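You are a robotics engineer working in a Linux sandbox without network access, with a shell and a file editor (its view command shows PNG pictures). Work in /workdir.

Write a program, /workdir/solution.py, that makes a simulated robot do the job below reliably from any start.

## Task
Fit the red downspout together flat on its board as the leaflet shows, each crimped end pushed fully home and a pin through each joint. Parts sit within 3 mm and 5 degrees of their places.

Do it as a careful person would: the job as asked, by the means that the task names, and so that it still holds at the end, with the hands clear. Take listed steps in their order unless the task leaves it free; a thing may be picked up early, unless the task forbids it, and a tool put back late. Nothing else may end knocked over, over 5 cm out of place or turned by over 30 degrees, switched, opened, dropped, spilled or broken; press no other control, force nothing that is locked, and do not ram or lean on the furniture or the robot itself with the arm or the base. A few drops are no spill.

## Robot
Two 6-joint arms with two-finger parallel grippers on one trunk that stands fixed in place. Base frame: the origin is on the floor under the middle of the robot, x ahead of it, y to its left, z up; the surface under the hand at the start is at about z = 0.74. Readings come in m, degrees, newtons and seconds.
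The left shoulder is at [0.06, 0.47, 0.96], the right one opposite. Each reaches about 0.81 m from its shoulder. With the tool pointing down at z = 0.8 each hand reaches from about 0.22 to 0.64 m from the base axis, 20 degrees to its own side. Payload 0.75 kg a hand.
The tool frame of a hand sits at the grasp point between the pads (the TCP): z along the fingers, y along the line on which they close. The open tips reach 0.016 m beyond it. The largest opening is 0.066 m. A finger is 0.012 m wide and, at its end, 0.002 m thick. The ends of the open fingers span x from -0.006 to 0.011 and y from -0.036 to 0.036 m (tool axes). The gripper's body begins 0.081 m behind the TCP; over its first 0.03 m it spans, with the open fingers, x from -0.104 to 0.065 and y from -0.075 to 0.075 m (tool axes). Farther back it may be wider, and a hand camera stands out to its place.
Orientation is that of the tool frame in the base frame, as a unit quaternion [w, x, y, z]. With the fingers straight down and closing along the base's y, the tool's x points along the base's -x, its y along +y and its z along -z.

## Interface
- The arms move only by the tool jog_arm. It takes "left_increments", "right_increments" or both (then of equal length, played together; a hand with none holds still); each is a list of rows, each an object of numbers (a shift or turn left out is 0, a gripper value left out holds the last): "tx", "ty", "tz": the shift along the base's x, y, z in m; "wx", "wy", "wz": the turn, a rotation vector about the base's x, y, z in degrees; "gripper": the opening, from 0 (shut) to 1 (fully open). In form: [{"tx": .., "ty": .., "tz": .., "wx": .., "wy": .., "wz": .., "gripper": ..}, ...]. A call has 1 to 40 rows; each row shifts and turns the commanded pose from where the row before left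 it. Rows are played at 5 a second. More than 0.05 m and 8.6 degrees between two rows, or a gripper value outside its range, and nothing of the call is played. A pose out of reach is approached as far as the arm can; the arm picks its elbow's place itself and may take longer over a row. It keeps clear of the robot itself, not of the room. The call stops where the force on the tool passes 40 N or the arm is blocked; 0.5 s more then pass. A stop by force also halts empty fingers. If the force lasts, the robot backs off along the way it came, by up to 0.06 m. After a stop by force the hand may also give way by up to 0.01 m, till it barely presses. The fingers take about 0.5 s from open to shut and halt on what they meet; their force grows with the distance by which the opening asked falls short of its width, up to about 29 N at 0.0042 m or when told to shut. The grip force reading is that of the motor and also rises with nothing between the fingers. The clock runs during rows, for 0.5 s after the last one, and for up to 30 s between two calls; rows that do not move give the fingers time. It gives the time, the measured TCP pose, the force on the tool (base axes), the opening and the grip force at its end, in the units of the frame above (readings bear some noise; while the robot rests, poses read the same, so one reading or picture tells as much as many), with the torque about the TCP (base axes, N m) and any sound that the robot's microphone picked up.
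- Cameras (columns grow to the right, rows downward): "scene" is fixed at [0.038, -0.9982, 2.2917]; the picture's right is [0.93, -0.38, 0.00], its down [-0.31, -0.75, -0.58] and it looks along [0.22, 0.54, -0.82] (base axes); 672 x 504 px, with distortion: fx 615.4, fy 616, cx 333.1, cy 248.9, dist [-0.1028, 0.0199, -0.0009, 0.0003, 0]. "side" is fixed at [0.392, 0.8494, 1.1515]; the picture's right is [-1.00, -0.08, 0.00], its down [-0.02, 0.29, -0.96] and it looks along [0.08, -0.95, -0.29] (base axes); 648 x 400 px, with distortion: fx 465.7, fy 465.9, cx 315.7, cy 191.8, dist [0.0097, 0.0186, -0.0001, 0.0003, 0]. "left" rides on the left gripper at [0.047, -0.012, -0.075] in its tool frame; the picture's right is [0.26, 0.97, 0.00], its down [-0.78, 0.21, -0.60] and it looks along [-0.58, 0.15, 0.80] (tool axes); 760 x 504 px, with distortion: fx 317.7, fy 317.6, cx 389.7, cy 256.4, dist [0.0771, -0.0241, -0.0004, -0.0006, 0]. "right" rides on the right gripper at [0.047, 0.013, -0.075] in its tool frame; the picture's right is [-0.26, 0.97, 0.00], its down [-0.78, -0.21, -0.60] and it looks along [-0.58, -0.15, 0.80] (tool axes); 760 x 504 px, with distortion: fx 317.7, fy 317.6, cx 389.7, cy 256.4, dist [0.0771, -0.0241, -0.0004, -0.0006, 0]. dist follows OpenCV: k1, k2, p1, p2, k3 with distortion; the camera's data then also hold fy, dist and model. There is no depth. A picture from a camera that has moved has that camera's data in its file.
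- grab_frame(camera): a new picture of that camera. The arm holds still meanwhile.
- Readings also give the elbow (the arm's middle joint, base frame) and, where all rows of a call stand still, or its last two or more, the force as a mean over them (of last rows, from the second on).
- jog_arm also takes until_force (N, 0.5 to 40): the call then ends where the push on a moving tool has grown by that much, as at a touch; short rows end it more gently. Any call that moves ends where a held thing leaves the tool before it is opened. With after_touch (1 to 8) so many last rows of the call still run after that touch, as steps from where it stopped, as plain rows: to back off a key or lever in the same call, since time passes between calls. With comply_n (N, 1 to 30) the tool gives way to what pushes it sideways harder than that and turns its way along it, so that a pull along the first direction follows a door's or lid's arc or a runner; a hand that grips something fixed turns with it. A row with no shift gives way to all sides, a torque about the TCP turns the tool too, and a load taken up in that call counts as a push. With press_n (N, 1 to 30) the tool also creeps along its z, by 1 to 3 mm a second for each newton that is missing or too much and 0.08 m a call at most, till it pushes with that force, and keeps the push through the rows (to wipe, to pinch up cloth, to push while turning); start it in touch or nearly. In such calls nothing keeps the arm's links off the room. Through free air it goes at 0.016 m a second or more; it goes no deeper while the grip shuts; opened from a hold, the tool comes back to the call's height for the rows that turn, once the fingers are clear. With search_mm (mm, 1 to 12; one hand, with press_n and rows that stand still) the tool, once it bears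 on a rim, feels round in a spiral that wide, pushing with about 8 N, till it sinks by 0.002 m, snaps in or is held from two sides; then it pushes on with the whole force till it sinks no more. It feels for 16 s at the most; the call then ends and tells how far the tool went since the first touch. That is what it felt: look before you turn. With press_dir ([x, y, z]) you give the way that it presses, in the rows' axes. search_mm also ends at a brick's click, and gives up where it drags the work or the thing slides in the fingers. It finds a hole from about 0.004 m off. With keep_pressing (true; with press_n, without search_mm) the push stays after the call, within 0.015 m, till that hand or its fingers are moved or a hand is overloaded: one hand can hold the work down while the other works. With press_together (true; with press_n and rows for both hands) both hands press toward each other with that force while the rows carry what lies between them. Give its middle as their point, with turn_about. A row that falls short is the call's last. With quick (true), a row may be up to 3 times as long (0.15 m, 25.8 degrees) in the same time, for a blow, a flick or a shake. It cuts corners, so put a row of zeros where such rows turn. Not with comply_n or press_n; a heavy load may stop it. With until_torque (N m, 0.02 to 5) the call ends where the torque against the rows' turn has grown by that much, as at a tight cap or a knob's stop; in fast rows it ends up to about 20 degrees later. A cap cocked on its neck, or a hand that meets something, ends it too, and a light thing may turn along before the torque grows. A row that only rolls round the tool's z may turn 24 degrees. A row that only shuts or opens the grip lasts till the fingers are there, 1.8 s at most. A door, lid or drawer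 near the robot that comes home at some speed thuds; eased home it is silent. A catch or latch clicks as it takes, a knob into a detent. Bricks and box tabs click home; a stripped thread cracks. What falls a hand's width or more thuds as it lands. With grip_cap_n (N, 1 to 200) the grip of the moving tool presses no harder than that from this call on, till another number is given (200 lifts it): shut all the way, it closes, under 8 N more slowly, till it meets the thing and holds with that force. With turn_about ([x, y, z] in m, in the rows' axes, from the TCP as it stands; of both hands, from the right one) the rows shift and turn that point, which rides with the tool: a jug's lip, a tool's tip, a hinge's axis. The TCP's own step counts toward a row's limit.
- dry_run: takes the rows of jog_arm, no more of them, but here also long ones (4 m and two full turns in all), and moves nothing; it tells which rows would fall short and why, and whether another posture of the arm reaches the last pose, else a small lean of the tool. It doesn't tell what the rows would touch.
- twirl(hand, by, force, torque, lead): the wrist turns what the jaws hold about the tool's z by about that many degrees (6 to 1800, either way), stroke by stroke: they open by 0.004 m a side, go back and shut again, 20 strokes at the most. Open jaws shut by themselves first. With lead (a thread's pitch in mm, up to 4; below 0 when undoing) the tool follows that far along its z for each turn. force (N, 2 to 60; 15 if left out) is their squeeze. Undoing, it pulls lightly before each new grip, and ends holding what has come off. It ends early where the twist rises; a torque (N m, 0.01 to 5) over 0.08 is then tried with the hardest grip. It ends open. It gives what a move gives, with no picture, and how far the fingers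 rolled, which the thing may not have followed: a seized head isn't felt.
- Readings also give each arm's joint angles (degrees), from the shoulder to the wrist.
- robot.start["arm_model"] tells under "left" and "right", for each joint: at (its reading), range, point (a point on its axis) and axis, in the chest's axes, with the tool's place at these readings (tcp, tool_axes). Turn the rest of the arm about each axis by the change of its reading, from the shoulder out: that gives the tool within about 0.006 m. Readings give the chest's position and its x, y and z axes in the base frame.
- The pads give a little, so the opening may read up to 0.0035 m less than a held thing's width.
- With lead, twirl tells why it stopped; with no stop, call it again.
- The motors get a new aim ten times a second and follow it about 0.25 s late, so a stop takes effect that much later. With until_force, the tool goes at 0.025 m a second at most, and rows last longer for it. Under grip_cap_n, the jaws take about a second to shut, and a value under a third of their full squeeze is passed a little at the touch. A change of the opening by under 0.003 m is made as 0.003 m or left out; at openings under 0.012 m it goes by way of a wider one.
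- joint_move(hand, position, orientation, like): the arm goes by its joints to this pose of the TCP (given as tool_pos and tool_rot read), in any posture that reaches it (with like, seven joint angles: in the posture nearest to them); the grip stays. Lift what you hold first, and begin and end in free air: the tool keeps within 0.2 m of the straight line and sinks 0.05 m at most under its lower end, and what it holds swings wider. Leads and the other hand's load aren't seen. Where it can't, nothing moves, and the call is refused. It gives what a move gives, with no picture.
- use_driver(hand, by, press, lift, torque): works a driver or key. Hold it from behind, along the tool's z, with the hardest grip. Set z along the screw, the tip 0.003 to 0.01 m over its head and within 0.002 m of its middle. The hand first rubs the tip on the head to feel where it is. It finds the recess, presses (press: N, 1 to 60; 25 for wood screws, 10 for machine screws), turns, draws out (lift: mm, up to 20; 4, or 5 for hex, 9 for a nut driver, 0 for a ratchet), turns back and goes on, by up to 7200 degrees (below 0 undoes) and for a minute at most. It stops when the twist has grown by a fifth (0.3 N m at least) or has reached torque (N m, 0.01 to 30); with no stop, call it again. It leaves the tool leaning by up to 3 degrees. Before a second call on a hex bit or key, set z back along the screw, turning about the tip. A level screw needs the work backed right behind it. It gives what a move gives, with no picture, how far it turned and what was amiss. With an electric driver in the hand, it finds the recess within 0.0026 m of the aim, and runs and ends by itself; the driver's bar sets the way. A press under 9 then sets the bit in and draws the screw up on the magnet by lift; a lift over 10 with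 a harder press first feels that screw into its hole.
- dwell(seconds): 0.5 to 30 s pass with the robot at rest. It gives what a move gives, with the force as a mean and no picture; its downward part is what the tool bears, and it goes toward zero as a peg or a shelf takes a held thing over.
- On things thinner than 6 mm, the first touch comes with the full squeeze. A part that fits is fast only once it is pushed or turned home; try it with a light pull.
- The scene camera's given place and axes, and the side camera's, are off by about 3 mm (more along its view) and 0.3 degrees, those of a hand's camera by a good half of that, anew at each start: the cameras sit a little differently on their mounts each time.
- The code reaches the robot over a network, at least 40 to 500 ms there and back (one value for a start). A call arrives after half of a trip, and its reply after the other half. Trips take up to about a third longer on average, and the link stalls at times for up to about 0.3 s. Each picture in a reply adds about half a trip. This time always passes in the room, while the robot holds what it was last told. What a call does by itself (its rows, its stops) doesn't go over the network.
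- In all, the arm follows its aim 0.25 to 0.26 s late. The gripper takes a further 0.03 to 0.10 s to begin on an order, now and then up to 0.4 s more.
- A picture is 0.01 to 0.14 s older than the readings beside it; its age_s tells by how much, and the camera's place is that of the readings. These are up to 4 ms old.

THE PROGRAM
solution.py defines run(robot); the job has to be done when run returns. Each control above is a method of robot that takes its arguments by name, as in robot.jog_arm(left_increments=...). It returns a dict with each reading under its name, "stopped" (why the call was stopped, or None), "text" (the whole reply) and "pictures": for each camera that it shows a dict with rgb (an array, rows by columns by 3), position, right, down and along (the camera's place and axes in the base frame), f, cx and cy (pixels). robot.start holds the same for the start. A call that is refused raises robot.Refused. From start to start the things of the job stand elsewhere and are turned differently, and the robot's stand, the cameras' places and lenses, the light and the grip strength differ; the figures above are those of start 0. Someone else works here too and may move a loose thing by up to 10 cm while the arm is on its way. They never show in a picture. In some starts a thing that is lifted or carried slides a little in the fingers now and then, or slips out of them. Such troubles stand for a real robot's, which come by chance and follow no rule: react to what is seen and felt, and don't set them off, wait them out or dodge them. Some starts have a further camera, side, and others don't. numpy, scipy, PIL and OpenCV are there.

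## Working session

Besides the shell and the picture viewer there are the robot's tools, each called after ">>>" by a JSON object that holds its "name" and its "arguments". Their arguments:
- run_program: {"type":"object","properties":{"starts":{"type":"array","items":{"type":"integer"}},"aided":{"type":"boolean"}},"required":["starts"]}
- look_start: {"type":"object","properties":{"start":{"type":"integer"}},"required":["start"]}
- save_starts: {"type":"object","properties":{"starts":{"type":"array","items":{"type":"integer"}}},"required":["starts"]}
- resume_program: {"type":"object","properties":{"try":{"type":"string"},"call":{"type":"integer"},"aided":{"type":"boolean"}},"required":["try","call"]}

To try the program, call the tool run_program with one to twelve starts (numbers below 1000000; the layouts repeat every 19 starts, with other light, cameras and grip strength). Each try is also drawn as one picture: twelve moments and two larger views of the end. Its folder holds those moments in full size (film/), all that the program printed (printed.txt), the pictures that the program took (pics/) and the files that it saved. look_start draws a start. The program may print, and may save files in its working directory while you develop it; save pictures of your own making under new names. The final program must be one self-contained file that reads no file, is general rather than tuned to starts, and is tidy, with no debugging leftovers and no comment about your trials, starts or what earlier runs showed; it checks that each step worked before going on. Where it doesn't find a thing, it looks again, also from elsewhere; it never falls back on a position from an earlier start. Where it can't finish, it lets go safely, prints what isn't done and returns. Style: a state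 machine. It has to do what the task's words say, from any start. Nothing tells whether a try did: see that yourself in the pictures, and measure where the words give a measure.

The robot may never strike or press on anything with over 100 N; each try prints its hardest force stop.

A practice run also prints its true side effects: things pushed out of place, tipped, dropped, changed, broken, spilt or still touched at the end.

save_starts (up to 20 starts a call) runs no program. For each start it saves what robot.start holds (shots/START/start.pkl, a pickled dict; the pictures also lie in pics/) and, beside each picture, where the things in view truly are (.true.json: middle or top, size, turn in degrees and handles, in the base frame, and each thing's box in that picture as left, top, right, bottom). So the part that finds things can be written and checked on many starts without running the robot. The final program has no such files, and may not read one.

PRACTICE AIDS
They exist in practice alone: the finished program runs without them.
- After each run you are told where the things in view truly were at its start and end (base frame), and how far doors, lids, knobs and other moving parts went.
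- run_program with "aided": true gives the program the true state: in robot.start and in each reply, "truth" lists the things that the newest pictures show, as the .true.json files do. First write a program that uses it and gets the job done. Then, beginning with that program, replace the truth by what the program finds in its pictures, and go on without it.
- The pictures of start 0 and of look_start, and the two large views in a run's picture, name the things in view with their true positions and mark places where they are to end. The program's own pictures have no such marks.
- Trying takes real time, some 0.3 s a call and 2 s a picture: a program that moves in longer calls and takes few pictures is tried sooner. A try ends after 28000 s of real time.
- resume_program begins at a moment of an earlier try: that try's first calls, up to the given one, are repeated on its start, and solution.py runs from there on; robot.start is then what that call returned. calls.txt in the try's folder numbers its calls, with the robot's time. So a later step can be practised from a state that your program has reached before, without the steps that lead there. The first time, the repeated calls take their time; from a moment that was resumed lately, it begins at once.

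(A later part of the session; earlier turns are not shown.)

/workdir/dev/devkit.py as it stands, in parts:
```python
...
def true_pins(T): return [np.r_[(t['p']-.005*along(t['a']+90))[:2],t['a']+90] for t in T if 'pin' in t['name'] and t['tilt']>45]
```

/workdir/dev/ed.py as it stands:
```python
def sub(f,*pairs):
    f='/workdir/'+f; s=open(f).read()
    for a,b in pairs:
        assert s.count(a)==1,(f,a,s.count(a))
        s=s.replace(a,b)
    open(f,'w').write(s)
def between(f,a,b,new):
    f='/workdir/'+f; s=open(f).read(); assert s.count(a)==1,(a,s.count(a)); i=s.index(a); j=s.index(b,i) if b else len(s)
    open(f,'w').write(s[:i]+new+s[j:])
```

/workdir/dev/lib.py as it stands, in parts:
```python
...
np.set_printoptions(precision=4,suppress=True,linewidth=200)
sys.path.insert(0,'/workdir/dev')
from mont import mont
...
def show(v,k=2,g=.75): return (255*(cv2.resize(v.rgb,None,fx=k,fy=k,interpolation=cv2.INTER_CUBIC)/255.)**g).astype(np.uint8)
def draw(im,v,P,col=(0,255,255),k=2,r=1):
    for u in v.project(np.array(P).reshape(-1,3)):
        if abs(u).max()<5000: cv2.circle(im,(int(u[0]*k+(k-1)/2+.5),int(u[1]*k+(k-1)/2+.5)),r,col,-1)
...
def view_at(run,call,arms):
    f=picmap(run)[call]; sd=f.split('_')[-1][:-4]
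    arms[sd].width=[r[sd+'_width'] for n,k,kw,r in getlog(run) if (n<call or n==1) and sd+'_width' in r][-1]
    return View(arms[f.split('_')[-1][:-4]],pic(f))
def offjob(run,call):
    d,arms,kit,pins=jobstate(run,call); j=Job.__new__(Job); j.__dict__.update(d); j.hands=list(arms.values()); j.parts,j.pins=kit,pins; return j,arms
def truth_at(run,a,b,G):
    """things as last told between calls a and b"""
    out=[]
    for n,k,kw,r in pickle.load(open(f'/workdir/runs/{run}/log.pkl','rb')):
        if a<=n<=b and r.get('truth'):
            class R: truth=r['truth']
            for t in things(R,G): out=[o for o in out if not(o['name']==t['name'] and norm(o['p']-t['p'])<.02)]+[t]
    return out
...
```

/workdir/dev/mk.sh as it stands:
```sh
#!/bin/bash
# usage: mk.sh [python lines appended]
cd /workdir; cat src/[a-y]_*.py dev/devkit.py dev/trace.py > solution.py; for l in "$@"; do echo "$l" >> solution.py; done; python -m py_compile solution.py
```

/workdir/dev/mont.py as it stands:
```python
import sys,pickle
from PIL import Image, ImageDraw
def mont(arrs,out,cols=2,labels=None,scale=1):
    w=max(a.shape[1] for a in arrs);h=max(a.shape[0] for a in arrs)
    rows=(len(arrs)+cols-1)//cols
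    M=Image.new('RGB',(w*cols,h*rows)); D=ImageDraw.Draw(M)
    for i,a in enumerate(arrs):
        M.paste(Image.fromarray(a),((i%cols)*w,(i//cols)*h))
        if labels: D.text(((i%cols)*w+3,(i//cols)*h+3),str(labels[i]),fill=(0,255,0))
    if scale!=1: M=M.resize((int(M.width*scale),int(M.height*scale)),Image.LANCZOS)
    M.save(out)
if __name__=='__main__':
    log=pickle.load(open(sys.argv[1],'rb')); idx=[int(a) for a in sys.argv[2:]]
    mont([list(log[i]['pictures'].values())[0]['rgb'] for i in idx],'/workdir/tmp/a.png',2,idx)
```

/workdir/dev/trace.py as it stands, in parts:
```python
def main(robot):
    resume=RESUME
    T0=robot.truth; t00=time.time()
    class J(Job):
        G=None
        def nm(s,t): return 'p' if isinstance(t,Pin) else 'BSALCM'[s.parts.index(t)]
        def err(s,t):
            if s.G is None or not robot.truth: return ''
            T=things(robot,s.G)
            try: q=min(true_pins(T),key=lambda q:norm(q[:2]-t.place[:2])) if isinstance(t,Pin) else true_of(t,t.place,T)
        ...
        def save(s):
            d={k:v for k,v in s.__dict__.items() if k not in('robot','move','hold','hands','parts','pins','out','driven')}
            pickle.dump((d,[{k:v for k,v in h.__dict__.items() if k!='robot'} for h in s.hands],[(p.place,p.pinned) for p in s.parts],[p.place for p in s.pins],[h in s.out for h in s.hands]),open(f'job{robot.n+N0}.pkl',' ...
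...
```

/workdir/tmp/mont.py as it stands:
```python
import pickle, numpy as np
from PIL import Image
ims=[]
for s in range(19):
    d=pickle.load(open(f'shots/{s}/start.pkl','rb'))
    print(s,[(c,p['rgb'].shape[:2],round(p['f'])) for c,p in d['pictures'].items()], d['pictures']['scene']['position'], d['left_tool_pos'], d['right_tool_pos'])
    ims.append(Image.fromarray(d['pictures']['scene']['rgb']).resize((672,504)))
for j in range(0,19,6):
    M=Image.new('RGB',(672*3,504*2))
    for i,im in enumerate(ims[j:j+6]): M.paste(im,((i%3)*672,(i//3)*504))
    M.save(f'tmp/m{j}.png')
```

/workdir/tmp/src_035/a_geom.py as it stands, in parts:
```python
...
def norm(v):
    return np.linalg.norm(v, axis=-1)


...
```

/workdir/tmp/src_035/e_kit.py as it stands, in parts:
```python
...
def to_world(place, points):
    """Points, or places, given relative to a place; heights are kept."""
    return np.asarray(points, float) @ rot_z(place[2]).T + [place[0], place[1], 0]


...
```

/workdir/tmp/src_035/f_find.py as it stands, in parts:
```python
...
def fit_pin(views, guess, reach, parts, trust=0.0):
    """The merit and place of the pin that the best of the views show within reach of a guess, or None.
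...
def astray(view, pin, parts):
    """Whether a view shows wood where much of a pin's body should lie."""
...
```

>>> {"name": "run_program", "arguments": {"starts": [128,130,131,133,134,136,137,139,145,146], "aided": true}}

```text
start 128: the program crashed; ended at 162 s after 62 calls; force stops 0; side effects: none; picture: runs/038_start128/film.png
truly, at the start (base frame, m): red elbow middle [0.396, 0.36, 0.792], turned -90.0 degrees; short red pipe middle [0.495, 0.046, 0.792], turned 171.0 degrees; red elbow middle [0.584, 0.343, 0.792], turned -15.0 degrees; long red pipe middle [0.635, -0.039, 0.792], turned -90.0 degrees; red elbow middle [0.599, -0.36, 0.792], turned -90.0 degrees; medium red pipe middle [0.369, -0.365, 0.792], turned 8.0 degrees; sheet pin middle [0.5, -0.056, 0.758], turned 78.0 degrees; sheet pin middle [0.387, 0.246, 0.758], turned -140.0 degrees; sheet pin middle [0.426, 0.169, 0.758], turned -5.0 degrees; sheet pin middle [0.403, -0.01, 0.758], turned 0.0 degrees; sheet pin middle [0.515, -0.111, 0.758], turned 6.0 degrees; downspout kit board middle [0.5, 0.0, 0.755], turned -90.0 degrees
truly, at the end (base frame, m): red elbow middle [0.396, 0.36, 0.792], turned -90.0 degrees; short red pipe middle [0.495, 0.046, 0.792], turned 171.0 degrees; red elbow middle [0.584, 0.343, 0.792], turned -15.0 degrees; long red pipe middle [0.635, -0.039, 0.792], turned -90.0 degrees; red elbow middle [0.599, -0.36, 0.792], turned -90.0 degrees; medium red pipe middle [0.369, -0.365, 0.792], turned 8.0 degrees; sheet pin middle [0.498, -0.063, 0.759], turned 77.0 degrees; sheet pin middle [0.51, 0.27, 0.758], turned -170.0 degrees; sheet pin middle [0.434, 0.168, 0.759], turned -5.0 degrees; sheet pin middle [0.411, -0.01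, 0.759], turned 0.0 degrees; sheet pin middle [0.507, -0.112, 0.759], turned 6.0 degrees; downspout kit board middle [0.5, 0.0, 0.755], turned -90.0 degrees; downspout leaflet middle [0.89, 0.12, 0.873], turned -95.0 degrees
0 [0s] SURVEY 
  located True B[0.4 1.1 0.2] S[ 0.  -0.3  0.1] A[ 0.1 -0.2  0.1] L[ 0.3  1.2 -0.3] C[ 0.1  1.1 -0.2] M[ 0.9 -1.1  0.2] p[-0.3 -0.9 -0.2] p[-1.1  0.1 -0.2] p[ 1.4  0.3 -1.2] p[-0.5 -1.   1.8] p[-0.  -0.4 -0.2]
48 [328s] CARRY p left lean-25 tw0 tilt0 w13/28 lift0.028 cost0.4 [  0.382   0.25  309.   ]->[  0.506   0.275 280.   ]
     seen 51 p[ 0.9 -0.  -1.2] moved[-0.5 -0.3  0. ]
     held 55 [0.6 0.  0. ] [-0.  -0.2  0. ] 0.0118
     seen 62 p[ 0.4  0.2 -1.2] moved[-0.9  0.4 -0.9]
Traceback (most recent call last):
  File "solution.py", line 2070, in run
    try: main(robot)
         ~~~~^^^^^^^
  File "solution.py", line 2158, in main
    j.run(State.DECIDE if resume else State.SURVEY)
    ~~~~~^^^^^^^^^^^^^^^^^^^^^^^^^^^^^^^^^^^^^^^^^^
  File "solution.py", line 2136, in run
    if state is State.DECIDE: s.save()
                              ~~~~~~^^
  File "solution.py", line 2151, in save
    pickle.dump((d,[{k:v for k,v in h.__dict__.items() if k!='robot'} for h in s.hands],[(p.place,p.pinned) for p in s.parts],[p.place for p in s.pins],[h in s.out for h in s.hands]),open(f'job{robot.n+N0}.pkl','wb'))
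    ~~~~~~~~~~~^^^^^^^^^^^^^^^^^^^^^^^^^^^^^^^^^^^^^^^^^^^^^^^^^^^^^^^^^^^^^^^^^^^^^^^^^^^^^^^^^^^^^^^^^^^^^^^^^^^^^^^^^^^^^^^^^^^^^^^^^^^^^^^^^^^^^^^^^^^^^^^^^^^^^^^^^^^^^^^^^^^^^^^^^^^^^^^^^^^^^^^^^^^^^^^^^^^^^^^^^^
_pickle.PicklingError: Can't pickle <class '<run_path>.Hand'>: import of module '<run_path>' failed

start 130: the program crashed; ended at 175 s after 63 calls; force stops 0; side effects: none; picture: runs/038_start130/film.png
truly, at the start (base frame, m): red elbow middle [0.342, 0.368, 0.792], turned -62.0 degrees; short red pipe middle [0.444, 0.121, 0.792], turned -38.0 degrees; red elbow middle [0.532, 0.398, 0.792], turned -15.0 degrees; long red pipe middle [0.582, 0.016, 0.792], turned -90.0 degrees; red elbow middle [0.545, -0.305, 0.792], turned -90.0 degrees; medium red pipe middle [0.359, -0.224, 0.792], turned -52.0 degrees; sheet pin middle [0.522, -0.072, 0.758], turned -36.0 degrees; sheet pin middle [0.515, 0.211, 0.758], turned 162.0 degrees; sheet pin middle [0.365, 0.191, 0.758], turned 15.0 degrees; sheet pin middle [0.474, 0.203, 0.758], turned -137.0 degrees; sheet pin middle [0.338, -0.013, 0.758], turned -147.0 degrees; downspout kit board middle [0.447, 0.055, 0.755], turned -90.0 degrees
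truly, at the end (base frame, m): red elbow middle [0.342, 0.368, 0.792], turned -62.0 degrees; short red pipe middle [0.444, 0.121, 0.792], turned -38.0 degrees; red elbow middle [0.532, 0.398, 0.792], turned -15.0 degrees; long red pipe middle [0.582, 0.016, 0.792], turned -90.0 degrees; red elbow middle [0.545, -0.305, 0.792], turned -90.0 degrees; medium red pipe middle [0.359, -0.224, 0.792], turned -52.0 degrees; sheet pin middle [0.522, -0.072, 0.758], turned -36.0 degrees; sheet pin middle [0.515, 0.211, 0.758], turned 162.0 degrees; sheet pin middle [0.365, 0.191, 0.758], turned 15.0 degrees; sheet pin middle [0.478, 0.301, 0.758], turned 151.0 degrees; sheet pin middle [0.338, -0.013, 0.758], turned -147.0 degrees; downspout kit board middle [0.447, 0.055, 0.755], turned -90.0 degrees
0 [0s] SURVEY 
  located True B[ 0.5 -0.3  0.1] S[ 0.6 -0.1 -0.1] A[-1.  -0.5 -0.2] L[ 0.2  0.9 -0.2] C[ 0.5  1.3 -0.1] M[ 1.8  1.4 -0.7] p[ 1.1 -0.3 -0.5] p[1.1 0.1 0.5] p[ 1.9 -1.1  0.5] p[-0.6  0.6  0.5] p[ 1.7 -0.4  0.5]
48 [343s] CARRY p left lean0 tw0 tilt-10 w13/28 lift0.028 cost1.3 [  0.474   0.205 312.   ]->[  0.485   0.306 240.   ]
     seen 51 p[ 1.5  0.5 -0.5] moved[0.5 0.8 0. ]
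     held 55 [ 2.7 -0.   0.1] [ 0.1 -0.7  0.1] 0.0114
     seen 63 p[ 0.6 -0.1 -0.5] moved[ 0.7 -0.2 -0. ]
Traceback (most recent call last):
  File "solution.py", line 2070, in run
    try: main(robot)
         ~~~~^^^^^^^
  File "solution.py", line 2158, in main
    j.run(State.DECIDE if resume else State.SURVEY)
    ~~~~~^^^^^^^^^^^^^^^^^^^^^^^^^^^^^^^^^^^^^^^^^^
  File "solution.py", line 2136, in run
    if state is State.DECIDE: s.save()
                              ~~~~~~^^
  File "solution.py", line 2151, in save
    pickle.dump((d,[{k:v for k,v in h.__dict__.items() if k!='robot'} for h in s.hands],[(p.place,p.pinned) for p in s.parts],[p.place for p in s.pins],[h in s.out for h in s.hands]),open(f'job{robot.n+N0}.pkl','wb'))
    ~~~~~~~~~~~^^^^^^^^^^^^^^^^^^^^^^^^^^^^^^^^^^^^^^^^^^^^^^^^^^^^^^^^^^^^^^^^^^^^^^^^^^^^^^^^^^^^^^^^^^^^^^^^^^^^^^^^^^^^^^^^^^^^^^^^^^^^^^^^^^^^^^^^^^^^^^^^^^^^^^^^^^^^^^^^^^^^^^^^^^^^^^^^^^^^^^^^^^^^^^^^^^^^^^^^^^
_pickle.PicklingError: Can't pickle <class '<run_path>.Hand'>: import of module '<run_path>' failed

start 131: the program crashed; ended at 166 s after 63 calls; force stops 0; side effects: none; picture: runs/038_start131/film.png
truly, at the start (base frame, m): red elbow middle [0.316, 0.333, 0.792], turned 36.0 degrees; short red pipe middle [0.398, -0.125, 0.792], turned 48.0 degrees; red elbow middle [0.529, 0.351, 0.792], turned -14.0 degrees; long red pipe middle [0.588, -0.03, 0.792], turned -89.0 degrees; red elbow middle [0.558, -0.352, 0.792], turned -89.0 degrees; medium red pipe middle [0.308, -0.283, 0.792], turned 70.0 degrees; sheet pin middle [0.339, 0.115, 0.758], turned -45.0 degrees; sheet pin middle [0.328, 0.185, 0.758], turned -114.0 degrees; sheet pin middle [0.51, -0.051, 0.758], turned 124.0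 degrees; sheet pin middle [0.478, 0.085, 0.758], turned 129.0 degrees; sheet pin middle [0.457, 0.168, 0.758], turned -46.0 degrees; downspout kit board middle [0.452, 0.007, 0.755], turned -89.0 degrees
truly, at the end (base frame, m): red elbow middle [0.316, 0.333, 0.792], turned 36.0 degrees; short red pipe middle [0.398, -0.125, 0.792], turned 48.0 degrees; red elbow middle [0.529, 0.351, 0.792], turned -14.0 degrees; long red pipe middle [0.588, -0.03, 0.792], turned -89.0 degrees; red elbow middle [0.558, -0.352, 0.792], turned -89.0 degrees; medium red pipe middle [0.308, -0.283, 0.792], turned 70.0 degrees; sheet pin middle [0.339, 0.115, 0.758], turned -45.0 degrees; sheet pin middle [0.328, 0.185, 0.758], turned -114.0 degrees; sheet pin middle [0.51, -0.051, 0.758], turned 124.0 degrees; sheet pin middle [0.478, 0.085, 0.758], turned 129.0 degrees; sheet pin middle [0.417, 0.107, 0.758], turned -70.0 degrees; downspout kit board middle [0.452, 0.007, 0.755], turned -89.0 degrees; downspout leaflet middle [0.853, 0.139, 0.873], turned -81.0 degrees
0 [0s] SURVEY 
  located True B[ 1.3 -0.3  1.1] S[-0.2 -1.   0.4] A[ 0.9  0.4 -0. ] L[-0.1  0.8 -0.2] C[-0.3  0.3 -0. ] M[-0.3  0.3 -0. ] p[0.1 0.6 0.1] p[-0.3  0.5 -0.9] p[-1.  -0.2  0.1] p[-0.2 -0.5  1.1] p[0.1 0.3 0.1]
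48 [357s] CARRY p left lean0 tw0 tilt0 w13/28 lift0.028 cost0.0 [ 0.45   0.162 45.   ]->[ 0.406  0.103 20.   ]
     seen 51 p[ 0.1 -0.5  1.1] moved[0.3 0.  0. ]
     held 55 [1.6 0.  0. ] [-0.3 -0.1  0. ] 0.0116
     seen 63 p[ 0.3 -0.  -1.9] moved[ 0.7 -0.8 -2. ]
Traceback (most recent call last):
  File "solution.py", line 2070, in run
    try: main(robot)
         ~~~~^^^^^^^
  File "solution.py", line 2158, in main
    j.run(State.DECIDE if resume else State.SURVEY)
    ~~~~~^^^^^^^^^^^^^^^^^^^^^^^^^^^^^^^^^^^^^^^^^^
  File "solution.py", line 2136, in run
    if state is State.DECIDE: s.save()
                              ~~~~~~^^
  File "solution.py", line 2151, in save
    pickle.dump((d,[{k:v for k,v in h.__dict__.items() if k!='robot'} for h in s.hands],[(p.place,p.pinned) for p in s.parts],[p.place for p in s.pins],[h in s.out for h in s.hands]),open(f'job{robot.n+N0}.pkl','wb'))
    ~~~~~~~~~~~^^^^^^^^^^^^^^^^^^^^^^^^^^^^^^^^^^^^^^^^^^^^^^^^^^^^^^^^^^^^^^^^^^^^^^^^^^^^^^^^^^^^^^^^^^^^^^^^^^^^^^^^^^^^^^^^^^^^^^^^^^^^^^^^^^^^^^^^^^^^^^^^^^^^^^^^^^^^^^^^^^^^^^^^^^^^^^^^^^^^^^^^^^^^^^^^^^^^^^^^^^
_pickle.PicklingError: Can't pickle <class '<run_path>.Hand'>: import of module '<run_path>' failed

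start 133: the program crashed; ended at 178 s after 63 calls; force stops 0; side effects: none; picture: runs/038_start133/film.png
truly, at the start (base frame, m): red elbow middle [0.363, 0.259, 0.792], turned -176.0 degrees; short red pipe middle [0.508, -0.043, 0.792], turned -88.0 degrees; red elbow middle [0.583, 0.294, 0.792], turned -15.0 degrees; long red pipe middle [0.635, -0.089, 0.792], turned -90.0 degrees; red elbow middle [0.599, -0.41, 0.792], turned -90.0 degrees; medium red pipe middle [0.382, -0.459, 0.792], turned -14.0 degrees; sheet pin middle [0.55, 0.173, 0.758], turned 60.0 degrees; sheet pin middle [0.582, -0.093, 0.758], turned -135.0 degrees; sheet pin middle [0.566, -0.21, 0.758], turned 57.0 degrees; sheet pin middle [0.583, -0.004, 0.758], turned -89.0 degrees; sheet pin middle [0.47, 0.039, 0.758], turned 66.0 degrees; downspout kit board middle [0.5, -0.05, 0.755], turned -90.0 degrees
truly, at the end (base frame, m): red elbow middle [0.363, 0.259, 0.792], turned -176.0 degrees; short red pipe middle [0.508, -0.043, 0.792], turned -88.0 degrees; red elbow middle [0.583, 0.294, 0.792], turned -15.0 degrees; long red pipe middle [0.635, -0.089, 0.792], turned -90.0 degrees; red elbow middle [0.599, -0.41, 0.792], turned -90.0 degrees; medium red pipe middle [0.382, -0.459, 0.792], turned -14.0 degrees; sheet pin middle [0.554, 0.18, 0.759], turned 60.0 degrees; sheet pin middle [0.577, -0.098, 0.759], turned -135.0 degrees; sheet pin middle [0.516, -0.199, 0.758], turned -110.0 degrees; sheet pin middle [0.583, -0.011, 0.759], turned -89.0 degrees; sheet pin middle [0.473, 0.046, 0.759], turned 66.0 degrees; downspout kit board middle [0.5, -0.05, 0.755], turned -90.0 degrees; orange crew t-shirt middle [0.833, -0.352, 0.784], its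 own corners (two of the hem, then the upper outer ends) [[0.927, -0.344, 0.743], [0.823, -0.371, 0.742], [0.914, -0.223, 0.752], [0.902, -0.412, 0.741]], the middle of its top edge [0.723, -0.32, 0.744], 12% lying open
0 [0s] SURVEY 
  located True B[-0.8  1.4  0.1] S[0.3 0.6 0.3] A[ 1.2 -1.2  0.1] L[ 0.2  1.  -0.2] C[-1.2  1.   0.4] M[ 0.8  0.4 -0.4] p[-1.3  0.   0.1] p[-0.9  0.2  0.1] p[1.  0.1 0.1] p[-0.9  0.2  0.1] p[ 1.8 -0.1 -0.9]
48 [346s] CARRY p right lean-12 tw0 tilt0 w13/28 lift0.028 cost0.7 [  0.57   -0.214 147.   ]->[  0.51   -0.198 -20.   ]
     seen 51 p[-0.  -0.2  0.1] moved[ 0.9 -0.5  0. ]
     held 55 [0.1 0.  0. ] [-0.3 -0.1  0. ] 0.0116
     seen 63 p[ 1.8  0.3 -0.9] moved[-0.5  0.  -1. ]
Traceback (most recent call last):
  File "solution.py", line 2070, in run
    try: main(robot)
         ~~~~^^^^^^^
  File "solution.py", line 2158, in main
    j.run(State.DECIDE if resume else State.SURVEY)
    ~~~~~^^^^^^^^^^^^^^^^^^^^^^^^^^^^^^^^^^^^^^^^^^
  File "solution.py", line 2136, in run
    if state is State.DECIDE: s.save()
                              ~~~~~~^^
  File "solution.py", line 2151, in save
    pickle.dump((d,[{k:v for k,v in h.__dict__.items() if k!='robot'} for h in s.hands],[(p.place,p.pinned) for p in s.parts],[p.place for p in s.pins],[h in s.out for h in s.hands]),open(f'job{robot.n+N0}.pkl','wb'))
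    ~~~~~~~~~~~^^^^^^^^^^^^^^^^^^^^^^^^^^^^^^^^^^^^^^^^^^^^^^^^^^^^^^^^^^^^^^^^^^^^^^^^^^^^^^^^^^^^^^^^^^^^^^^^^^^^^^^^^^^^^^^^^^^^^^^^^^^^^^^^^^^^^^^^^^^^^^^^^^^^^^^^^^^^^^^^^^^^^^^^^^^^^^^^^^^^^^^^^^^^^^^^^^^^^^^^^^
_pickle.PicklingError: Can't pickle <class '<run_path>.Hand'>: import of module '<run_path>' failed

start 134: the program crashed; ended at 164 s after 63 calls; force stops 0; side effects: none; picture: runs/038_start134/film.png
truly, at the start (base frame, m): red elbow middle [0.342, 0.366, 0.792], turned -89.0 degrees; short red pipe middle [0.384, -0.143, 0.792], turned 57.0 degrees; red elbow middle [0.53, 0.352, 0.792], turned -14.0 degrees; long red pipe middle [0.586, -0.03, 0.792], turned -89.0 degrees; red elbow middle [0.554, -0.352, 0.792], turned -89.0 degrees; medium red pipe middle [0.359, -0.297, 0.792], turned -151.0 degrees; sheet pin middle [0.444, 0.167, 0.758], turned -156.0 degrees; sheet pin middle [0.356, 0.026, 0.758], turned -103.0 degrees; sheet pin middle [0.399, 0.192, 0.758], turned 139.0 degrees; sheet pin middle [0.342, 0.088, 0.758], turned -138.0 degrees; sheet pin middle [0.509, 0.001, 0.758], turned -135.0 degrees; downspout kit board middle [0.451, 0.007, 0.755], turned -89.0 degrees
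truly, at the end (base frame, m): red elbow middle [0.342, 0.366, 0.792], turned -89.0 degrees; short red pipe middle [0.384, -0.143, 0.792], turned 57.0 degrees; red elbow middle [0.53, 0.352, 0.792], turned -14.0 degrees; long red pipe middle [0.586, -0.03, 0.792], turned -89.0 degrees; red elbow middle [0.554, -0.352, 0.792], turned -89.0 degrees; medium red pipe middle [0.359, -0.297, 0.792], turned -151.0 degrees; sheet pin middle [0.438, 0.164, 0.759], turned -156.0 degrees; sheet pin middle [0.358, 0.033, 0.759], turned -103.0 degrees; sheet pin middle [0.455, 0.254, 0.758], turned 171.0 degrees; sheet pin middle [0.347, 0.093, 0.759], turned -138.0 degrees; sheet pin middle [0.514, 0.006, 0.759], turned -135.0 degrees; downspout kit board middle [0.451, 0.007, 0.755], turned -89.0 degrees
0 [0s] SURVEY 
  located True B[ 1.4 -0.1  0.1] S[ 0.2 -2.3 -0.1] A[-0.7 -1.2 -0.1] L[ 0.   1.6 -0.1] C[-0.6  3.1  0.1] M[-1.1  2.4 -0.2] p[ 0.8  1.2 -0.2] p[1.1 0.6 0.8] p[ 1.2 -1.1  0.8] p[ 1.8 -0.3  0.8] p[ 2.6 -0.2 -1.2]
48 [339s] CARRY p left lean0 tw0 tilt0 w13/28 lift0.028 cost0.4 [  0.398   0.193 228.   ]->[  0.452   0.254 260.   ]
     seen 51 p[ 2.   1.6 -0.2] moved[1.2 0.4 0. ]
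     held 56 [0.3 0.  0. ] [ 0.3 -0.1 -0. ] 0.0117
     seen 63 p[1.3 0.3 0.8] moved[-2.4  0.5  0.7]
Traceback (most recent call last):
  File "solution.py", line 2070, in run
    try: main(robot)
         ~~~~^^^^^^^
  File "solution.py", line 2158, in main
    j.run(State.DECIDE if resume else State.SURVEY)
    ~~~~~^^^^^^^^^^^^^^^^^^^^^^^^^^^^^^^^^^^^^^^^^^
  File "solution.py", line 2136, in run
    if state is State.DECIDE: s.save()
                              ~~~~~~^^
  File "solution.py", line 2151, in save
    pickle.dump((d,[{k:v for k,v in h.__dict__.items() if k!='robot'} for h in s.hands],[(p.place,p.pinned) for p in s.parts],[p.place for p in s.pins],[h in s.out for h in s.hands]),open(f'job{robot.n+N0}.pkl','wb'))
    ~~~~~~~~~~~^^^^^^^^^^^^^^^^^^^^^^^^^^^^^^^^^^^^^^^^^^^^^^^^^^^^^^^^^^^^^^^^^^^^^^^^^^^^^^^^^^^^^^^^^^^^^^^^^^^^^^^^^^^^^^^^^^^^^^^^^^^^^^^^^^^^^^^^^^^^^^^^^^^^^^^^^^^^^^^^^^^^^^^^^^^^^^^^^^^^^^^^^^^^^^^^^^^^^^^^^^
_pickle.PicklingError: Can't pickle <class '<run_path>.Hand'>: import of module '<run_path>' failed

start 136: the program crashed; ended at 169 s after 65 calls; force stops 0; side effects: none; picture: runs/038_start136/film.png
truly, at the start (base frame, m): red elbow middle [0.403, 0.318, 0.792], turned -91.0 degrees; short red pipe middle [0.465, 0.141, 0.792], turned 160.0 degrees; red elbow middle [0.59, 0.299, 0.792], turned -16.0 degrees; long red pipe middle [0.637, -0.084, 0.792], turned -91.0 degrees; red elbow middle [0.598, -0.405, 0.792], turned -91.0 degrees; medium red pipe middle [0.387, -0.31, 0.792], turned -172.0 degrees; sheet pin middle [0.385, 0.141, 0.758], turned -107.0 degrees; sheet pin middle [0.577, -0.113, 0.758], turned -127.0 degrees; sheet pin middle [0.541, -0.14, 0.758], turned 139.0 degrees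; sheet pin middle [0.478, 0.046, 0.758], turned -128.0 degrees; sheet pin middle [0.474, -0.18, 0.758], turned -57.0 degrees; downspout kit board middle [0.503, -0.043, 0.755], turned -91.0 degrees
truly, at the end (base frame, m): red elbow middle [0.403, 0.318, 0.792], turned -91.0 degrees; short red pipe middle [0.465, 0.141, 0.792], turned 160.0 degrees; red elbow middle [0.59, 0.299, 0.792], turned -16.0 degrees; long red pipe middle [0.637, -0.084, 0.792], turned -91.0 degrees; red elbow middle [0.598, -0.405, 0.792], turned -91.0 degrees; medium red pipe middle [0.387, -0.31, 0.792], turned -172.0 degrees; sheet pin middle [0.367, 0.088, 0.758], turned -51.0 degrees; sheet pin middle [0.577, -0.113, 0.758], turned -127.0 degrees; sheet pin middle [0.541, -0.14, 0.758], turned 139.0 degrees; sheet pin middle [0.478, 0.046, 0.758], turned -128.0 degrees; sheet pin middle [0.474, -0.18, 0.758], turned -57.0 degrees; downspout kit board middle [0.503, -0.043, 0.755], turned -91.0 degrees
0 [0s] SURVEY 
  located True B[-0.4  3.4  0.2] S[-2.1 -1.1 -0.2] A[ 3.  -0.2  0.1] L[ 0.7  1.5 -0.2] C[-1.1 -0.7  0.5] M[ 0.1 -0.5 -0.1] p[-0.8  0.6  1. ] p[ 2.4  1.2 -2. ] p[ 2.3  1.1 -2. ] p[ 1.   0.4 -1. ] p[ 1.2 -0.6 -3. ]
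48 [332s] CARRY p left lean12 tw0 tilt0 w13/28 lift0.028 cost0.3 [  0.385   0.146 342.   ]->[  0.368   0.089 400.   ]
     seen 52 p[ 1.9  1.3 -2. ] moved[-0.5  0.   0. ]
     held 57 [ 2.2  0.  -0. ] [-0.5 -0.4  0. ] 0.0117
     seen 65 p[ 2.2 -0.7 -1. ] moved[ 0.4 -1.  -1. ]
Traceback (most recent call last):
  File "solution.py", line 2070, in run
    try: main(robot)
         ~~~~^^^^^^^
  File "solution.py", line 2158, in main
    j.run(State.DECIDE if resume else State.SURVEY)
    ~~~~~^^^^^^^^^^^^^^^^^^^^^^^^^^^^^^^^^^^^^^^^^^
  File "solution.py", line 2136, in run
    if state is State.DECIDE: s.save()
                              ~~~~~~^^
  File "solution.py", line 2151, in save
    pickle.dump((d,[{k:v for k,v in h.__dict__.items() if k!='robot'} for h in s.hands],[(p.place,p.pinned) for p in s.parts],[p.place for p in s.pins],[h in s.out for h in s.hands]),open(f'job{robot.n+N0}.pkl','wb'))
    ~~~~~~~~~~~^^^^^^^^^^^^^^^^^^^^^^^^^^^^^^^^^^^^^^^^^^^^^^^^^^^^^^^^^^^^^^^^^^^^^^^^^^^^^^^^^^^^^^^^^^^^^^^^^^^^^^^^^^^^^^^^^^^^^^^^^^^^^^^^^^^^^^^^^^^^^^^^^^^^^^^^^^^^^^^^^^^^^^^^^^^^^^^^^^^^^^^^^^^^^^^^^^^^^^^^^^
_pickle.PicklingError: Can't pickle <class '<run_path>.Hand'>: import of module '<run_path>' failed

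start 137: the program crashed; ended at 161 s after 62 calls; force stops 0; side effects: none; picture: runs/038_start137/film.png
truly, at the start (base frame, m): red elbow middle [0.319, 0.348, 0.792], turned -147.0 degrees; short red pipe middle [0.522, 0.139, 0.792], turned -46.0 degrees; red elbow middle [0.534, 0.343, 0.792], turned -15.0 degrees; long red pipe middle [0.585, -0.039, 0.792], turned -90.0 degrees; red elbow middle [0.549, -0.36, 0.792], turned -90.0 degrees; medium red pipe middle [0.375, -0.263, 0.792], turned -69.0 degrees; sheet pin middle [0.441, -0.159, 0.758], turned 129.0 degrees; sheet pin middle [0.422, 0.006, 0.758], turned -167.0 degrees; sheet pin middle [0.523, -0.095, 0.758], turned -52.0 degrees; sheet pin middle [0.44, 0.06, 0.758], turned -65.0 degrees; sheet pin middle [0.349, -0.152, 0.758], turned -39.0 degrees; downspout kit board middle [0.45, 0.0, 0.755], turned -90.0 degrees
truly, at the end (base frame, m): red elbow middle [0.319, 0.348, 0.792], turned -147.0 degrees; short red pipe middle [0.522, 0.139, 0.792], turned -46.0 degrees; red elbow middle [0.534, 0.343, 0.792], turned -15.0 degrees; long red pipe middle [0.585, -0.039, 0.792], turned -90.0 degrees; red elbow middle [0.549, -0.36, 0.792], turned -90.0 degrees; medium red pipe middle [0.375, -0.263, 0.792], turned -69.0 degrees; sheet pin middle [0.435, -0.129, 0.758], turned -150.0 degrees; sheet pin middle [0.429, 0.008, 0.759], turned -167.0 degrees; sheet pin middle [0.528, -0.101, 0.759], turned -52.0 degrees; sheet pin middle [0.443, 0.053, 0.759], turned -65.0 degrees; sheet pin middle [0.355, -0.157, 0.759], turned -39.0 degrees; downspout kit board middle [0.45, 0.0, 0.755], turned -90.0 degrees; orange crew t-shirt middle [0.783, -0.303, 0.784],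 its own corners (two of the hem, then the upper outer ends) [[0.877, -0.295, 0.743], [0.773, -0.322, 0.742], [0.864, -0.174, 0.752], [0.852, -0.362, 0.741]], the middle of its top edge [0.673, -0.271, 0.744], 12% lying open
0 [0s] SURVEY 
  located True B[-0.2  1.   0.5] S[ 0.8  0.3 -0.8] A[-0.  -0.8  0. ] L[ 0.2  0.8 -0.2] C[-0.   1.  -0.3] M[ 0.2  1.7 -0.7] p[ 0.5  0.7 -0.8] p[-0.4  0.3  0.2] p[ 1.4 -0.4 -0.8] p[ 1.3 -0.7  1.2] p[ 0.2 -0.9  0.2]
48 [331s] CARRY p right lean0 tw0 tilt0 w13/28 lift0.028 cost0.2 [  0.448  -0.155 219.   ]->[  0.436  -0.125 300.   ]
     seen 51 p[-0.7  0.3  0.2] moved[-0.3 -0.   0. ]
     held 55 [-1.1 -0.   0.1] [-0.1  0.5 -0. ] 0.0118
     seen 62 p[ 0.4 -0.   0.2] moved[-0.4 -0.3 -0.4]
Traceback (most recent call last):
  File "solution.py", line 2070, in run
    try: main(robot)
         ~~~~^^^^^^^
  File "solution.py", line 2158, in main
    j.run(State.DECIDE if resume else State.SURVEY)
    ~~~~~^^^^^^^^^^^^^^^^^^^^^^^^^^^^^^^^^^^^^^^^^^
  File "solution.py", line 2136, in run
    if state is State.DECIDE: s.save()
                              ~~~~~~^^
  File "solution.py", line 2151, in save
    pickle.dump((d,[{k:v for k,v in h.__dict__.items() if k!='robot'} for h in s.hands],[(p.place,p.pinned) for p in s.parts],[p.place for p in s.pins],[h in s.out for h in s.hands]),open(f'job{robot.n+N0}.pkl','wb'))
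    ~~~~~~~~~~~^^^^^^^^^^^^^^^^^^^^^^^^^^^^^^^^^^^^^^^^^^^^^^^^^^^^^^^^^^^^^^^^^^^^^^^^^^^^^^^^^^^^^^^^^^^^^^^^^^^^^^^^^^^^^^^^^^^^^^^^^^^^^^^^^^^^^^^^^^^^^^^^^^^^^^^^^^^^^^^^^^^^^^^^^^^^^^^^^^^^^^^^^^^^^^^^^^^^^^^^^^
_pickle.PicklingError: Can't pickle <class '<run_path>.Hand'>: import of module '<run_path>' failed

start 139: the program crashed; ended at 163 s after 63 calls; force stops 0; side effects: none; picture: runs/038_start139/film.png
truly, at the start (base frame, m): red elbow middle [0.389, 0.452, 0.792], turned -165.0 degrees; short red pipe middle [0.45, 0.02, 0.792], turned -168.0 degrees; red elbow middle [0.581, 0.455, 0.792], turned -15.0 degrees; long red pipe middle [0.632, 0.072, 0.792], turned -90.0 degrees; red elbow middle [0.596, -0.249, 0.792], turned -90.0 degrees; medium red pipe middle [0.394, -0.237, 0.792], turned -23.0 degrees; sheet pin middle [0.408, 0.199, 0.758], turned -104.0 degrees; sheet pin middle [0.568, 0.003, 0.759], turned 136.0 degrees; sheet pin middle [0.572, -0.027, 0.758], turned 44.0 degrees; sheet pin middle [0.43, 0.263, 0.758], turned -109.0 degrees; sheet pin middle [0.491, 0.13, 0.758], turned 152.0 degrees; downspout kit board middle [0.497, 0.111, 0.755], turned -90.0 degrees
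truly, at the end (base frame, m): red elbow middle [0.389, 0.452, 0.792], turned -165.0 degrees; short red pipe middle [0.45, 0.02, 0.792], turned -168.0 degrees; red elbow middle [0.581, 0.454, 0.792], turned -15.0 degrees; long red pipe middle [0.632, 0.072, 0.792], turned -90.0 degrees; red elbow middle [0.596, -0.249, 0.792], turned -90.0 degrees; medium red pipe middle [0.394, -0.237, 0.792], turned -23.0 degrees; sheet pin middle [0.408, 0.199, 0.758], turned -104.0 degrees; sheet pin middle [0.568, 0.003, 0.759], turned 136.0 degrees; sheet pin middle [0.572, -0.027, 0.758], turned 44.0 degrees; sheet pin middle [0.359, 0.24, 0.758], turned -51.0 degrees; sheet pin middle [0.491, 0.13, 0.758], turned 152.0 degrees; downspout kit board middle [0.497, 0.111, 0.755], turned -90.0 degrees
0 [0s] SURVEY 
  located True B[ 0.1 -0.8  1.1] S[-0.4  0.7 -0.1] A[ 0.4 -0.6  0.1] L[ 0.3  1.3 -0.2] C[ 0.4  0.8 -0.1] M[ 1.1  0.3 -0.8] p[0.7 0.9 0.3] p[-0.4  0.7  1.3] p[0.7 0.4 0.3] p[ 0.1 -0.5 -1.7] p[-1.  -0.3  0.3]
48 [311s] CARRY p left lean0 tw0 tilt0 w13/28 lift0.028 cost0.0 [  0.415   0.271 342.   ]->[  0.346   0.243 400.   ]
     seen 51 p[1.1 0.  0.3] moved[ 0.3 -0.4  0. ]
     held 56 [ 1.6 -0.   0.1] [-0.  -0.7  0. ] 0.0116
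     seen 63 p[ 0.4 -1.1 -0.7] moved[ 0.4 -1.  -1. ]
Traceback (most recent call last):
  File "solution.py", line 2070, in run
    try: main(robot)
         ~~~~^^^^^^^
  File "solution.py", line 2158, in main
    j.run(State.DECIDE if resume else State.SURVEY)
    ~~~~~^^^^^^^^^^^^^^^^^^^^^^^^^^^^^^^^^^^^^^^^^^
  File "solution.py", line 2136, in run
    if state is State.DECIDE: s.save()
                              ~~~~~~^^
  File "solution.py", line 2151, in save
    pickle.dump((d,[{k:v for k,v in h.__dict__.items() if k!='robot'} for h in s.hands],[(p.place,p.pinned) for p in s.parts],[p.place for p in s.pins],[h in s.out for h in s.hands]),open(f'job{robot.n+N0}.pkl','wb'))
    ~~~~~~~~~~~^^^^^^^^^^^^^^^^^^^^^^^^^^^^^^^^^^^^^^^^^^^^^^^^^^^^^^^^^^^^^^^^^^^^^^^^^^^^^^^^^^^^^^^^^^^^^^^^^^^^^^^^^^^^^^^^^^^^^^^^^^^^^^^^^^^^^^^^^^^^^^^^^^^^^^^^^^^^^^^^^^^^^^^^^^^^^^^^^^^^^^^^^^^^^^^^^^^^^^^^^^
_pickle.PicklingError: Can't pickle <class '<run_path>.Hand'>: import of module '<run_path>' failed

start 145: the program crashed; ended at 164 s after 63 calls; force stops 0; side effects: none; picture: runs/038_start145/film.png
truly, at the start (base frame, m): red elbow middle [0.346, 0.36, 0.792], turned -90.0 degrees; short red pipe middle [0.413, -0.073, 0.792], turned 164.0 degrees; red elbow middle [0.534, 0.343, 0.792], turned -15.0 degrees; long red pipe middle [0.585, -0.039, 0.792], turned -90.0 degrees; red elbow middle [0.549, -0.36, 0.792], turned -90.0 degrees; medium red pipe middle [0.377, -0.313, 0.792], turned 85.0 degrees; sheet pin middle [0.531, 0.183, 0.758], turned -167.0 degrees; sheet pin middle [0.426, 0.109, 0.758], turned 92.0 degrees; sheet pin middle [0.47, -0.144, 0.758], turned 66.0 degrees; sheet pin middle [0.305, 0.068, 0.758], turned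 -126.0 degrees; sheet pin middle [0.49, 0.108, 0.758], turned 67.0 degrees; downspout kit board middle [0.45, 0.0, 0.755], turned -90.0 degrees
truly, at the end (base frame, m): red elbow middle [0.346, 0.36, 0.792], turned -90.0 degrees; short red pipe middle [0.413, -0.073, 0.792], turned 164.0 degrees; red elbow middle [0.534, 0.343, 0.792], turned -15.0 degrees; long red pipe middle [0.585, -0.039, 0.792], turned -90.0 degrees; red elbow middle [0.549, -0.36, 0.792], turned -90.0 degrees; medium red pipe middle [0.377, -0.313, 0.792], turned 85.0 degrees; sheet pin middle [0.531, 0.183, 0.758], turned -167.0 degrees; sheet pin middle [0.409, 0.08, 0.758], turned -10.0 degrees; sheet pin middle [0.47, -0.144, 0.758], turned 66.0 degrees; sheet pin middle [0.305, 0.068, 0.758], turned -126.0 degrees; sheet pin middle [0.49, 0.108, 0.758], turned 67.0 degrees; downspout kit board middle [0.45, 0.0, 0.755], turned -90.0 degrees
0 [0s] SURVEY 
  located True B[-0.2  0.4  0.1] S[-0.6 -0.4 -0.3] A[ 0.1 -0.2  0. ] L[ 0.2  1.  -0.1] C[0.1 1.1 0. ] M[-0.6 -1.5 -0. ] p[-0.6  0.7  1.5] p[-1.2 -0.1  0.5] p[-1.  -0.1 -0.5] p[ 0.8  1.  -0.5] p[ 1.9  0.2 -2.5]
48 [333s] CARRY p left lean0 tw0 tilt0 w13/28 lift0.028 cost0.0 [  0.43    0.104 183.   ]->[ 0.409  0.071 80.   ]
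     seen 51 p[-0.7  1.2  1.5] moved[-0.2  0.5  0. ]
     held 56 [ 1.2 -0.   0. ] [ 0.2 -0.2 -0. ] 0.0115
     seen 63 p[-1.7 -1.3 -1.5] moved[-2.8  0.7 -2. ]
Traceback (most recent call last):
  File "solution.py", line 2070, in run
    try: main(robot)
         ~~~~^^^^^^^
  File "solution.py", line 2158, in main
    j.run(State.DECIDE if resume else State.SURVEY)
    ~~~~~^^^^^^^^^^^^^^^^^^^^^^^^^^^^^^^^^^^^^^^^^^
  File "solution.py", line 2136, in run
    if state is State.DECIDE: s.save()
                              ~~~~~~^^
  File "solution.py", line 2151, in save
    pickle.dump((d,[{k:v for k,v in h.__dict__.items() if k!='robot'} for h in s.hands],[(p.place,p.pinned) for p in s.parts],[p.place for p in s.pins],[h in s.out for h in s.hands]),open(f'job{robot.n+N0}.pkl','wb'))
    ~~~~~~~~~~~^^^^^^^^^^^^^^^^^^^^^^^^^^^^^^^^^^^^^^^^^^^^^^^^^^^^^^^^^^^^^^^^^^^^^^^^^^^^^^^^^^^^^^^^^^^^^^^^^^^^^^^^^^^^^^^^^^^^^^^^^^^^^^^^^^^^^^^^^^^^^^^^^^^^^^^^^^^^^^^^^^^^^^^^^^^^^^^^^^^^^^^^^^^^^^^^^^^^^^^^^^
_pickle.PicklingError: Can't pickle <class '<run_path>.Hand'>: import of module '<run_path>' failed

start 146: the program crashed; ended at 305 s after 125 calls; force stops 0; side effects: none; picture: runs/038_start146/film.png
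truly, at the start (base frame, m): red elbow middle [0.344, 0.365, 0.792], turned -89.0 degrees; short red pipe middle [0.476, -0.089, 0.792], turned 99.0 degrees; red elbow middle [0.532, 0.35, 0.792], turned -14.0 degrees; long red pipe middle [0.588, -0.031, 0.792], turned -89.0 degrees; red elbow middle [0.556, -0.353, 0.792], turned -89.0 degrees; medium red pipe middle [0.311, -0.355, 0.792], turned -71.0 degrees; sheet pin middle [0.47, 0.202, 0.758], turned 137.0 degrees; sheet pin middle [0.538, 0.239, 0.758], turned -138.0 degrees; sheet pin middle [0.507, 0.055, 0.758], turned 151.0 degrees; sheet pin middle [0.409, -0.107, 0.758], turned 167.0 degrees; sheet pin middle [0.452, -0.009, 0.758], turned 65.0 degrees; downspout kit board middle [0.453, 0.006, 0.755], turned -89.0 degrees; downspout leaflet middle [0.768, 0.128, 0.873], turned -86.0 degrees
truly, at the end (base frame, m): red elbow middle [0.344, 0.365, 0.792], turned -89.0 degrees; short red pipe middle [0.476, -0.089, 0.792], turned 99.0 degrees; red elbow middle [0.532, 0.35, 0.792], turned -14.0 degrees; long red pipe middle [0.588, -0.031, 0.792], turned -89.0 degrees; red elbow middle [0.556, -0.353, 0.792], turned -89.0 degrees; medium red pipe middle [0.311, -0.355, 0.792], turned -71.0 degrees; sheet pin middle [0.482, 0.251, 0.758], turned 170.0 degrees; sheet pin middle [0.462, 0.332, 0.758], turned -130.0 degrees; sheet pin middle [0.5, 0.059, 0.759], turned 151.0 degrees; sheet pin middle [0.402, -0.106, 0.759], turned 167.0 degrees; sheet pin middle [0.455, -0.002, 0.759], turned 65.0 degrees; downspout kit board middle [0.453, 0.006, 0.755], turned -89.0 degrees; downspout leaflet middle [0.768, 0.128, 0.873], turned -86.0 degrees
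0 [0s] SURVEY 
  located True B[ 0.5  0.2 -0.1] S[-0.8 -1.8 -0.5] A[-1.1  0.3 -0.1] L[-0.3  2.  -0.2] C[-0.1  3.2 -0.2] M[2.4 1.4 0.2] p[0.5 1.8 1. ] p[-1.7 -0.2  1. ] p[-0.1  0.3  0. ] p[-0.5 -0.3  1. ] p[-0.5  0.6  2. ]
48 [314s] CARRY p left lean0 tw0 tilt0 w13/28 lift0.028 cost0.1 [  0.482   0.21  228.   ]->[  0.491   0.259 260.   ]
     seen 51 p[0.7 0.1 1. ] moved[1.2 0.4 0. ]
     held 54 [-1.3 -0.   0. ] [0.1 0.1 0. ] 0.0118
     seen 62 p[ 1.1 -0.5  0.1] moved[0. 0. 0.]
  !! TROUBLE 62 a pin is not where it was
62 [368s] RECOVER 
62 [368s] SURVEY 
  located True B[ 0.7  0.1 -0.1] S[-0.9 -1.5 -0.6] A[-1.2  0.2  0. ] L[-0.2  2.3 -0.3] C[-0.4  3.1 -0.2] M[2.4 1.5 0.1] p[0.3 1.4 1. ] p[-0.4  0.5  1. ] p[-0.2  1.2 -1. ] p[0.6 0.5 0. ] p[-1.3 -0.3  1. ]
110 [484s] CARRY p left lean-12 tw0 tilt10 w13/28 lift0.028 cost1.5 [  0.538   0.241 312.   ]->[  0.464   0.333 320.   ]
     seen 113 p[ 1.7 -0.1  0. ] moved[ 1.  -0.7  0. ]
     held 117 [2.1 0.  0. ] [-0.  -0.4 -0.1] 0.0118
     seen 125 p[ 0.7  0.5 -2. ] moved[-0.8  7.2 -2.1]
Traceback (most recent call last):
  File "solution.py", line 2070, in run
    try: main(robot)
         ~~~~^^^^^^^
  File "solution.py", line 2158, in main
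    j.run(State.DECIDE if resume else State.SURVEY)
    ~~~~~^^^^^^^^^^^^^^^^^^^^^^^^^^^^^^^^^^^^^^^^^^
  File "solution.py", line 2136, in run
    if state is State.DECIDE: s.save()
                              ~~~~~~^^
  File "solution.py", line 2151, in save
    pickle.dump((d,[{k:v for k,v in h.__dict__.items() if k!='robot'} for h in s.hands],[(p.place,p.pinned) for p in s.parts],[p.place for p in s.pins],[h in s.out for h in s.hands]),open(f'job{robot.n+N0}.pkl','wb'))
    ~~~~~~~~~~~^^^^^^^^^^^^^^^^^^^^^^^^^^^^^^^^^^^^^^^^^^^^^^^^^^^^^^^^^^^^^^^^^^^^^^^^^^^^^^^^^^^^^^^^^^^^^^^^^^^^^^^^^^^^^^^^^^^^^^^^^^^^^^^^^^^^^^^^^^^^^^^^^^^^^^^^^^^^^^^^^^^^^^^^^^^^^^^^^^^^^^^^^^^^^^^^^^^^^^^^^^
_pickle.PicklingError: Can't pickle <class '<run_path>.Hand'>: import of module '<run_path>' failed
```

```bash
cd /workdir; python - <<'EOF'
import sys; sys.path.insert(0,'/workdir/dev')
from ed import *
sub('dev/trace.py',("not in('robot','move','hold',","not in('robot','attempt','move','hold',"),
("def main(robot):\n","""import builtins
def print(*a,**k):
    with open('trace.txt','a') as f: builtins.print(*a,file=f)
    if any(w in str(a[0]) for w in('TROUBLE','TRUE','Done','Not done','Last')): builtins.print(*a)
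def main(robot):
"""))
EOF
cat > tmp/t.py <<'EOF'
exec(open('/workdir/dev/lib.py').read())
run='038_start146'; j,arms=offjob(run,48); v=view_at(run,62,arms); T=truth_at(run,62,62,j.G); tp=true_pins(T); print(tp)
j.pins[0].place=min(tp,key=lambda q:norm(q[:2]-[.491,.259]))+[.001,0,0]
im=show(v,1)
for p in j.pins:
    print(p.place,astray(v,p,j.parts),[fit_pin([v],p.place,r,j.parts,.04) for r in(.005,.018)]); draw(im,v,to_world(p.place,p.hull),k=1)
Image.fromarray(im).save('tmp/a.png')
EOF
python tmp/t.py
```

```text
[array([  0.4918,   0.2594, 259.9501]), array([  0.5376,   0.2411, -48.0499]), array([  0.5112,   0.0668, 240.9501]), array([  0.4118,  -0.0976, 256.9501]), array([  0.4683,  -0.0006, 154.9501])]
[  0.4928   0.2594 259.9501] False [(np.float64(1.3598730564117432), array([  0.4923,   0.2589, 261.    ])), (np.float64(1.350148320198059), array([  0.4919,   0.2585, 261.    ]))]
[  0.4669  -0.0082 156.    ] False [(np.float64(0.828292965888977), array([  0.4699,  -0.0045, 150.    ])), (np.float64(1.0096262693405151), array([  0.4709,   0.0014, 165.    ]))]
[  0.5437   0.2464 312.    ] True [None, None]
[  0.4824   0.2097 228.    ] True [None, None]
[  0.519   0.063 243.   ] False [None, (np.float64(0.7243082523345947), array([  0.5118,   0.0649, 243.    ]))]
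```

View /workdir/tmp/a.png

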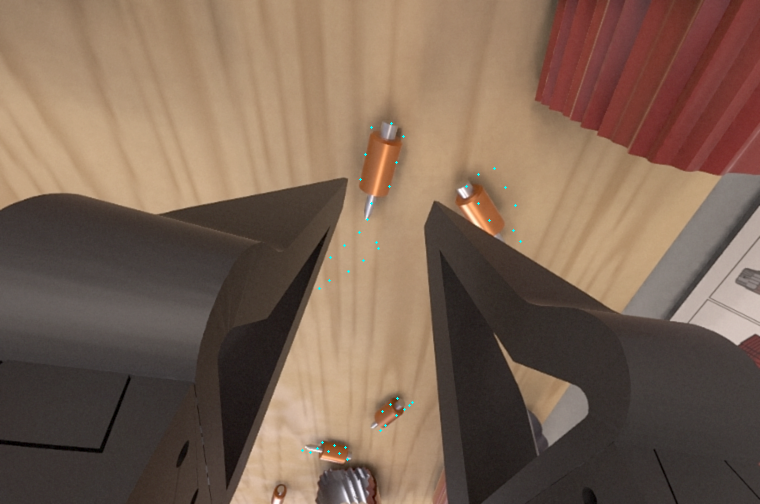

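```bash
cd /workdir; bash dev/mk.sh "STOP_AT=6"; rm -rf runs/038_start1[23]* runs/038_start145; df -h /workdir | tail -1
```

```text
/dev/vda        252G  5.3G   76G   7% /
```

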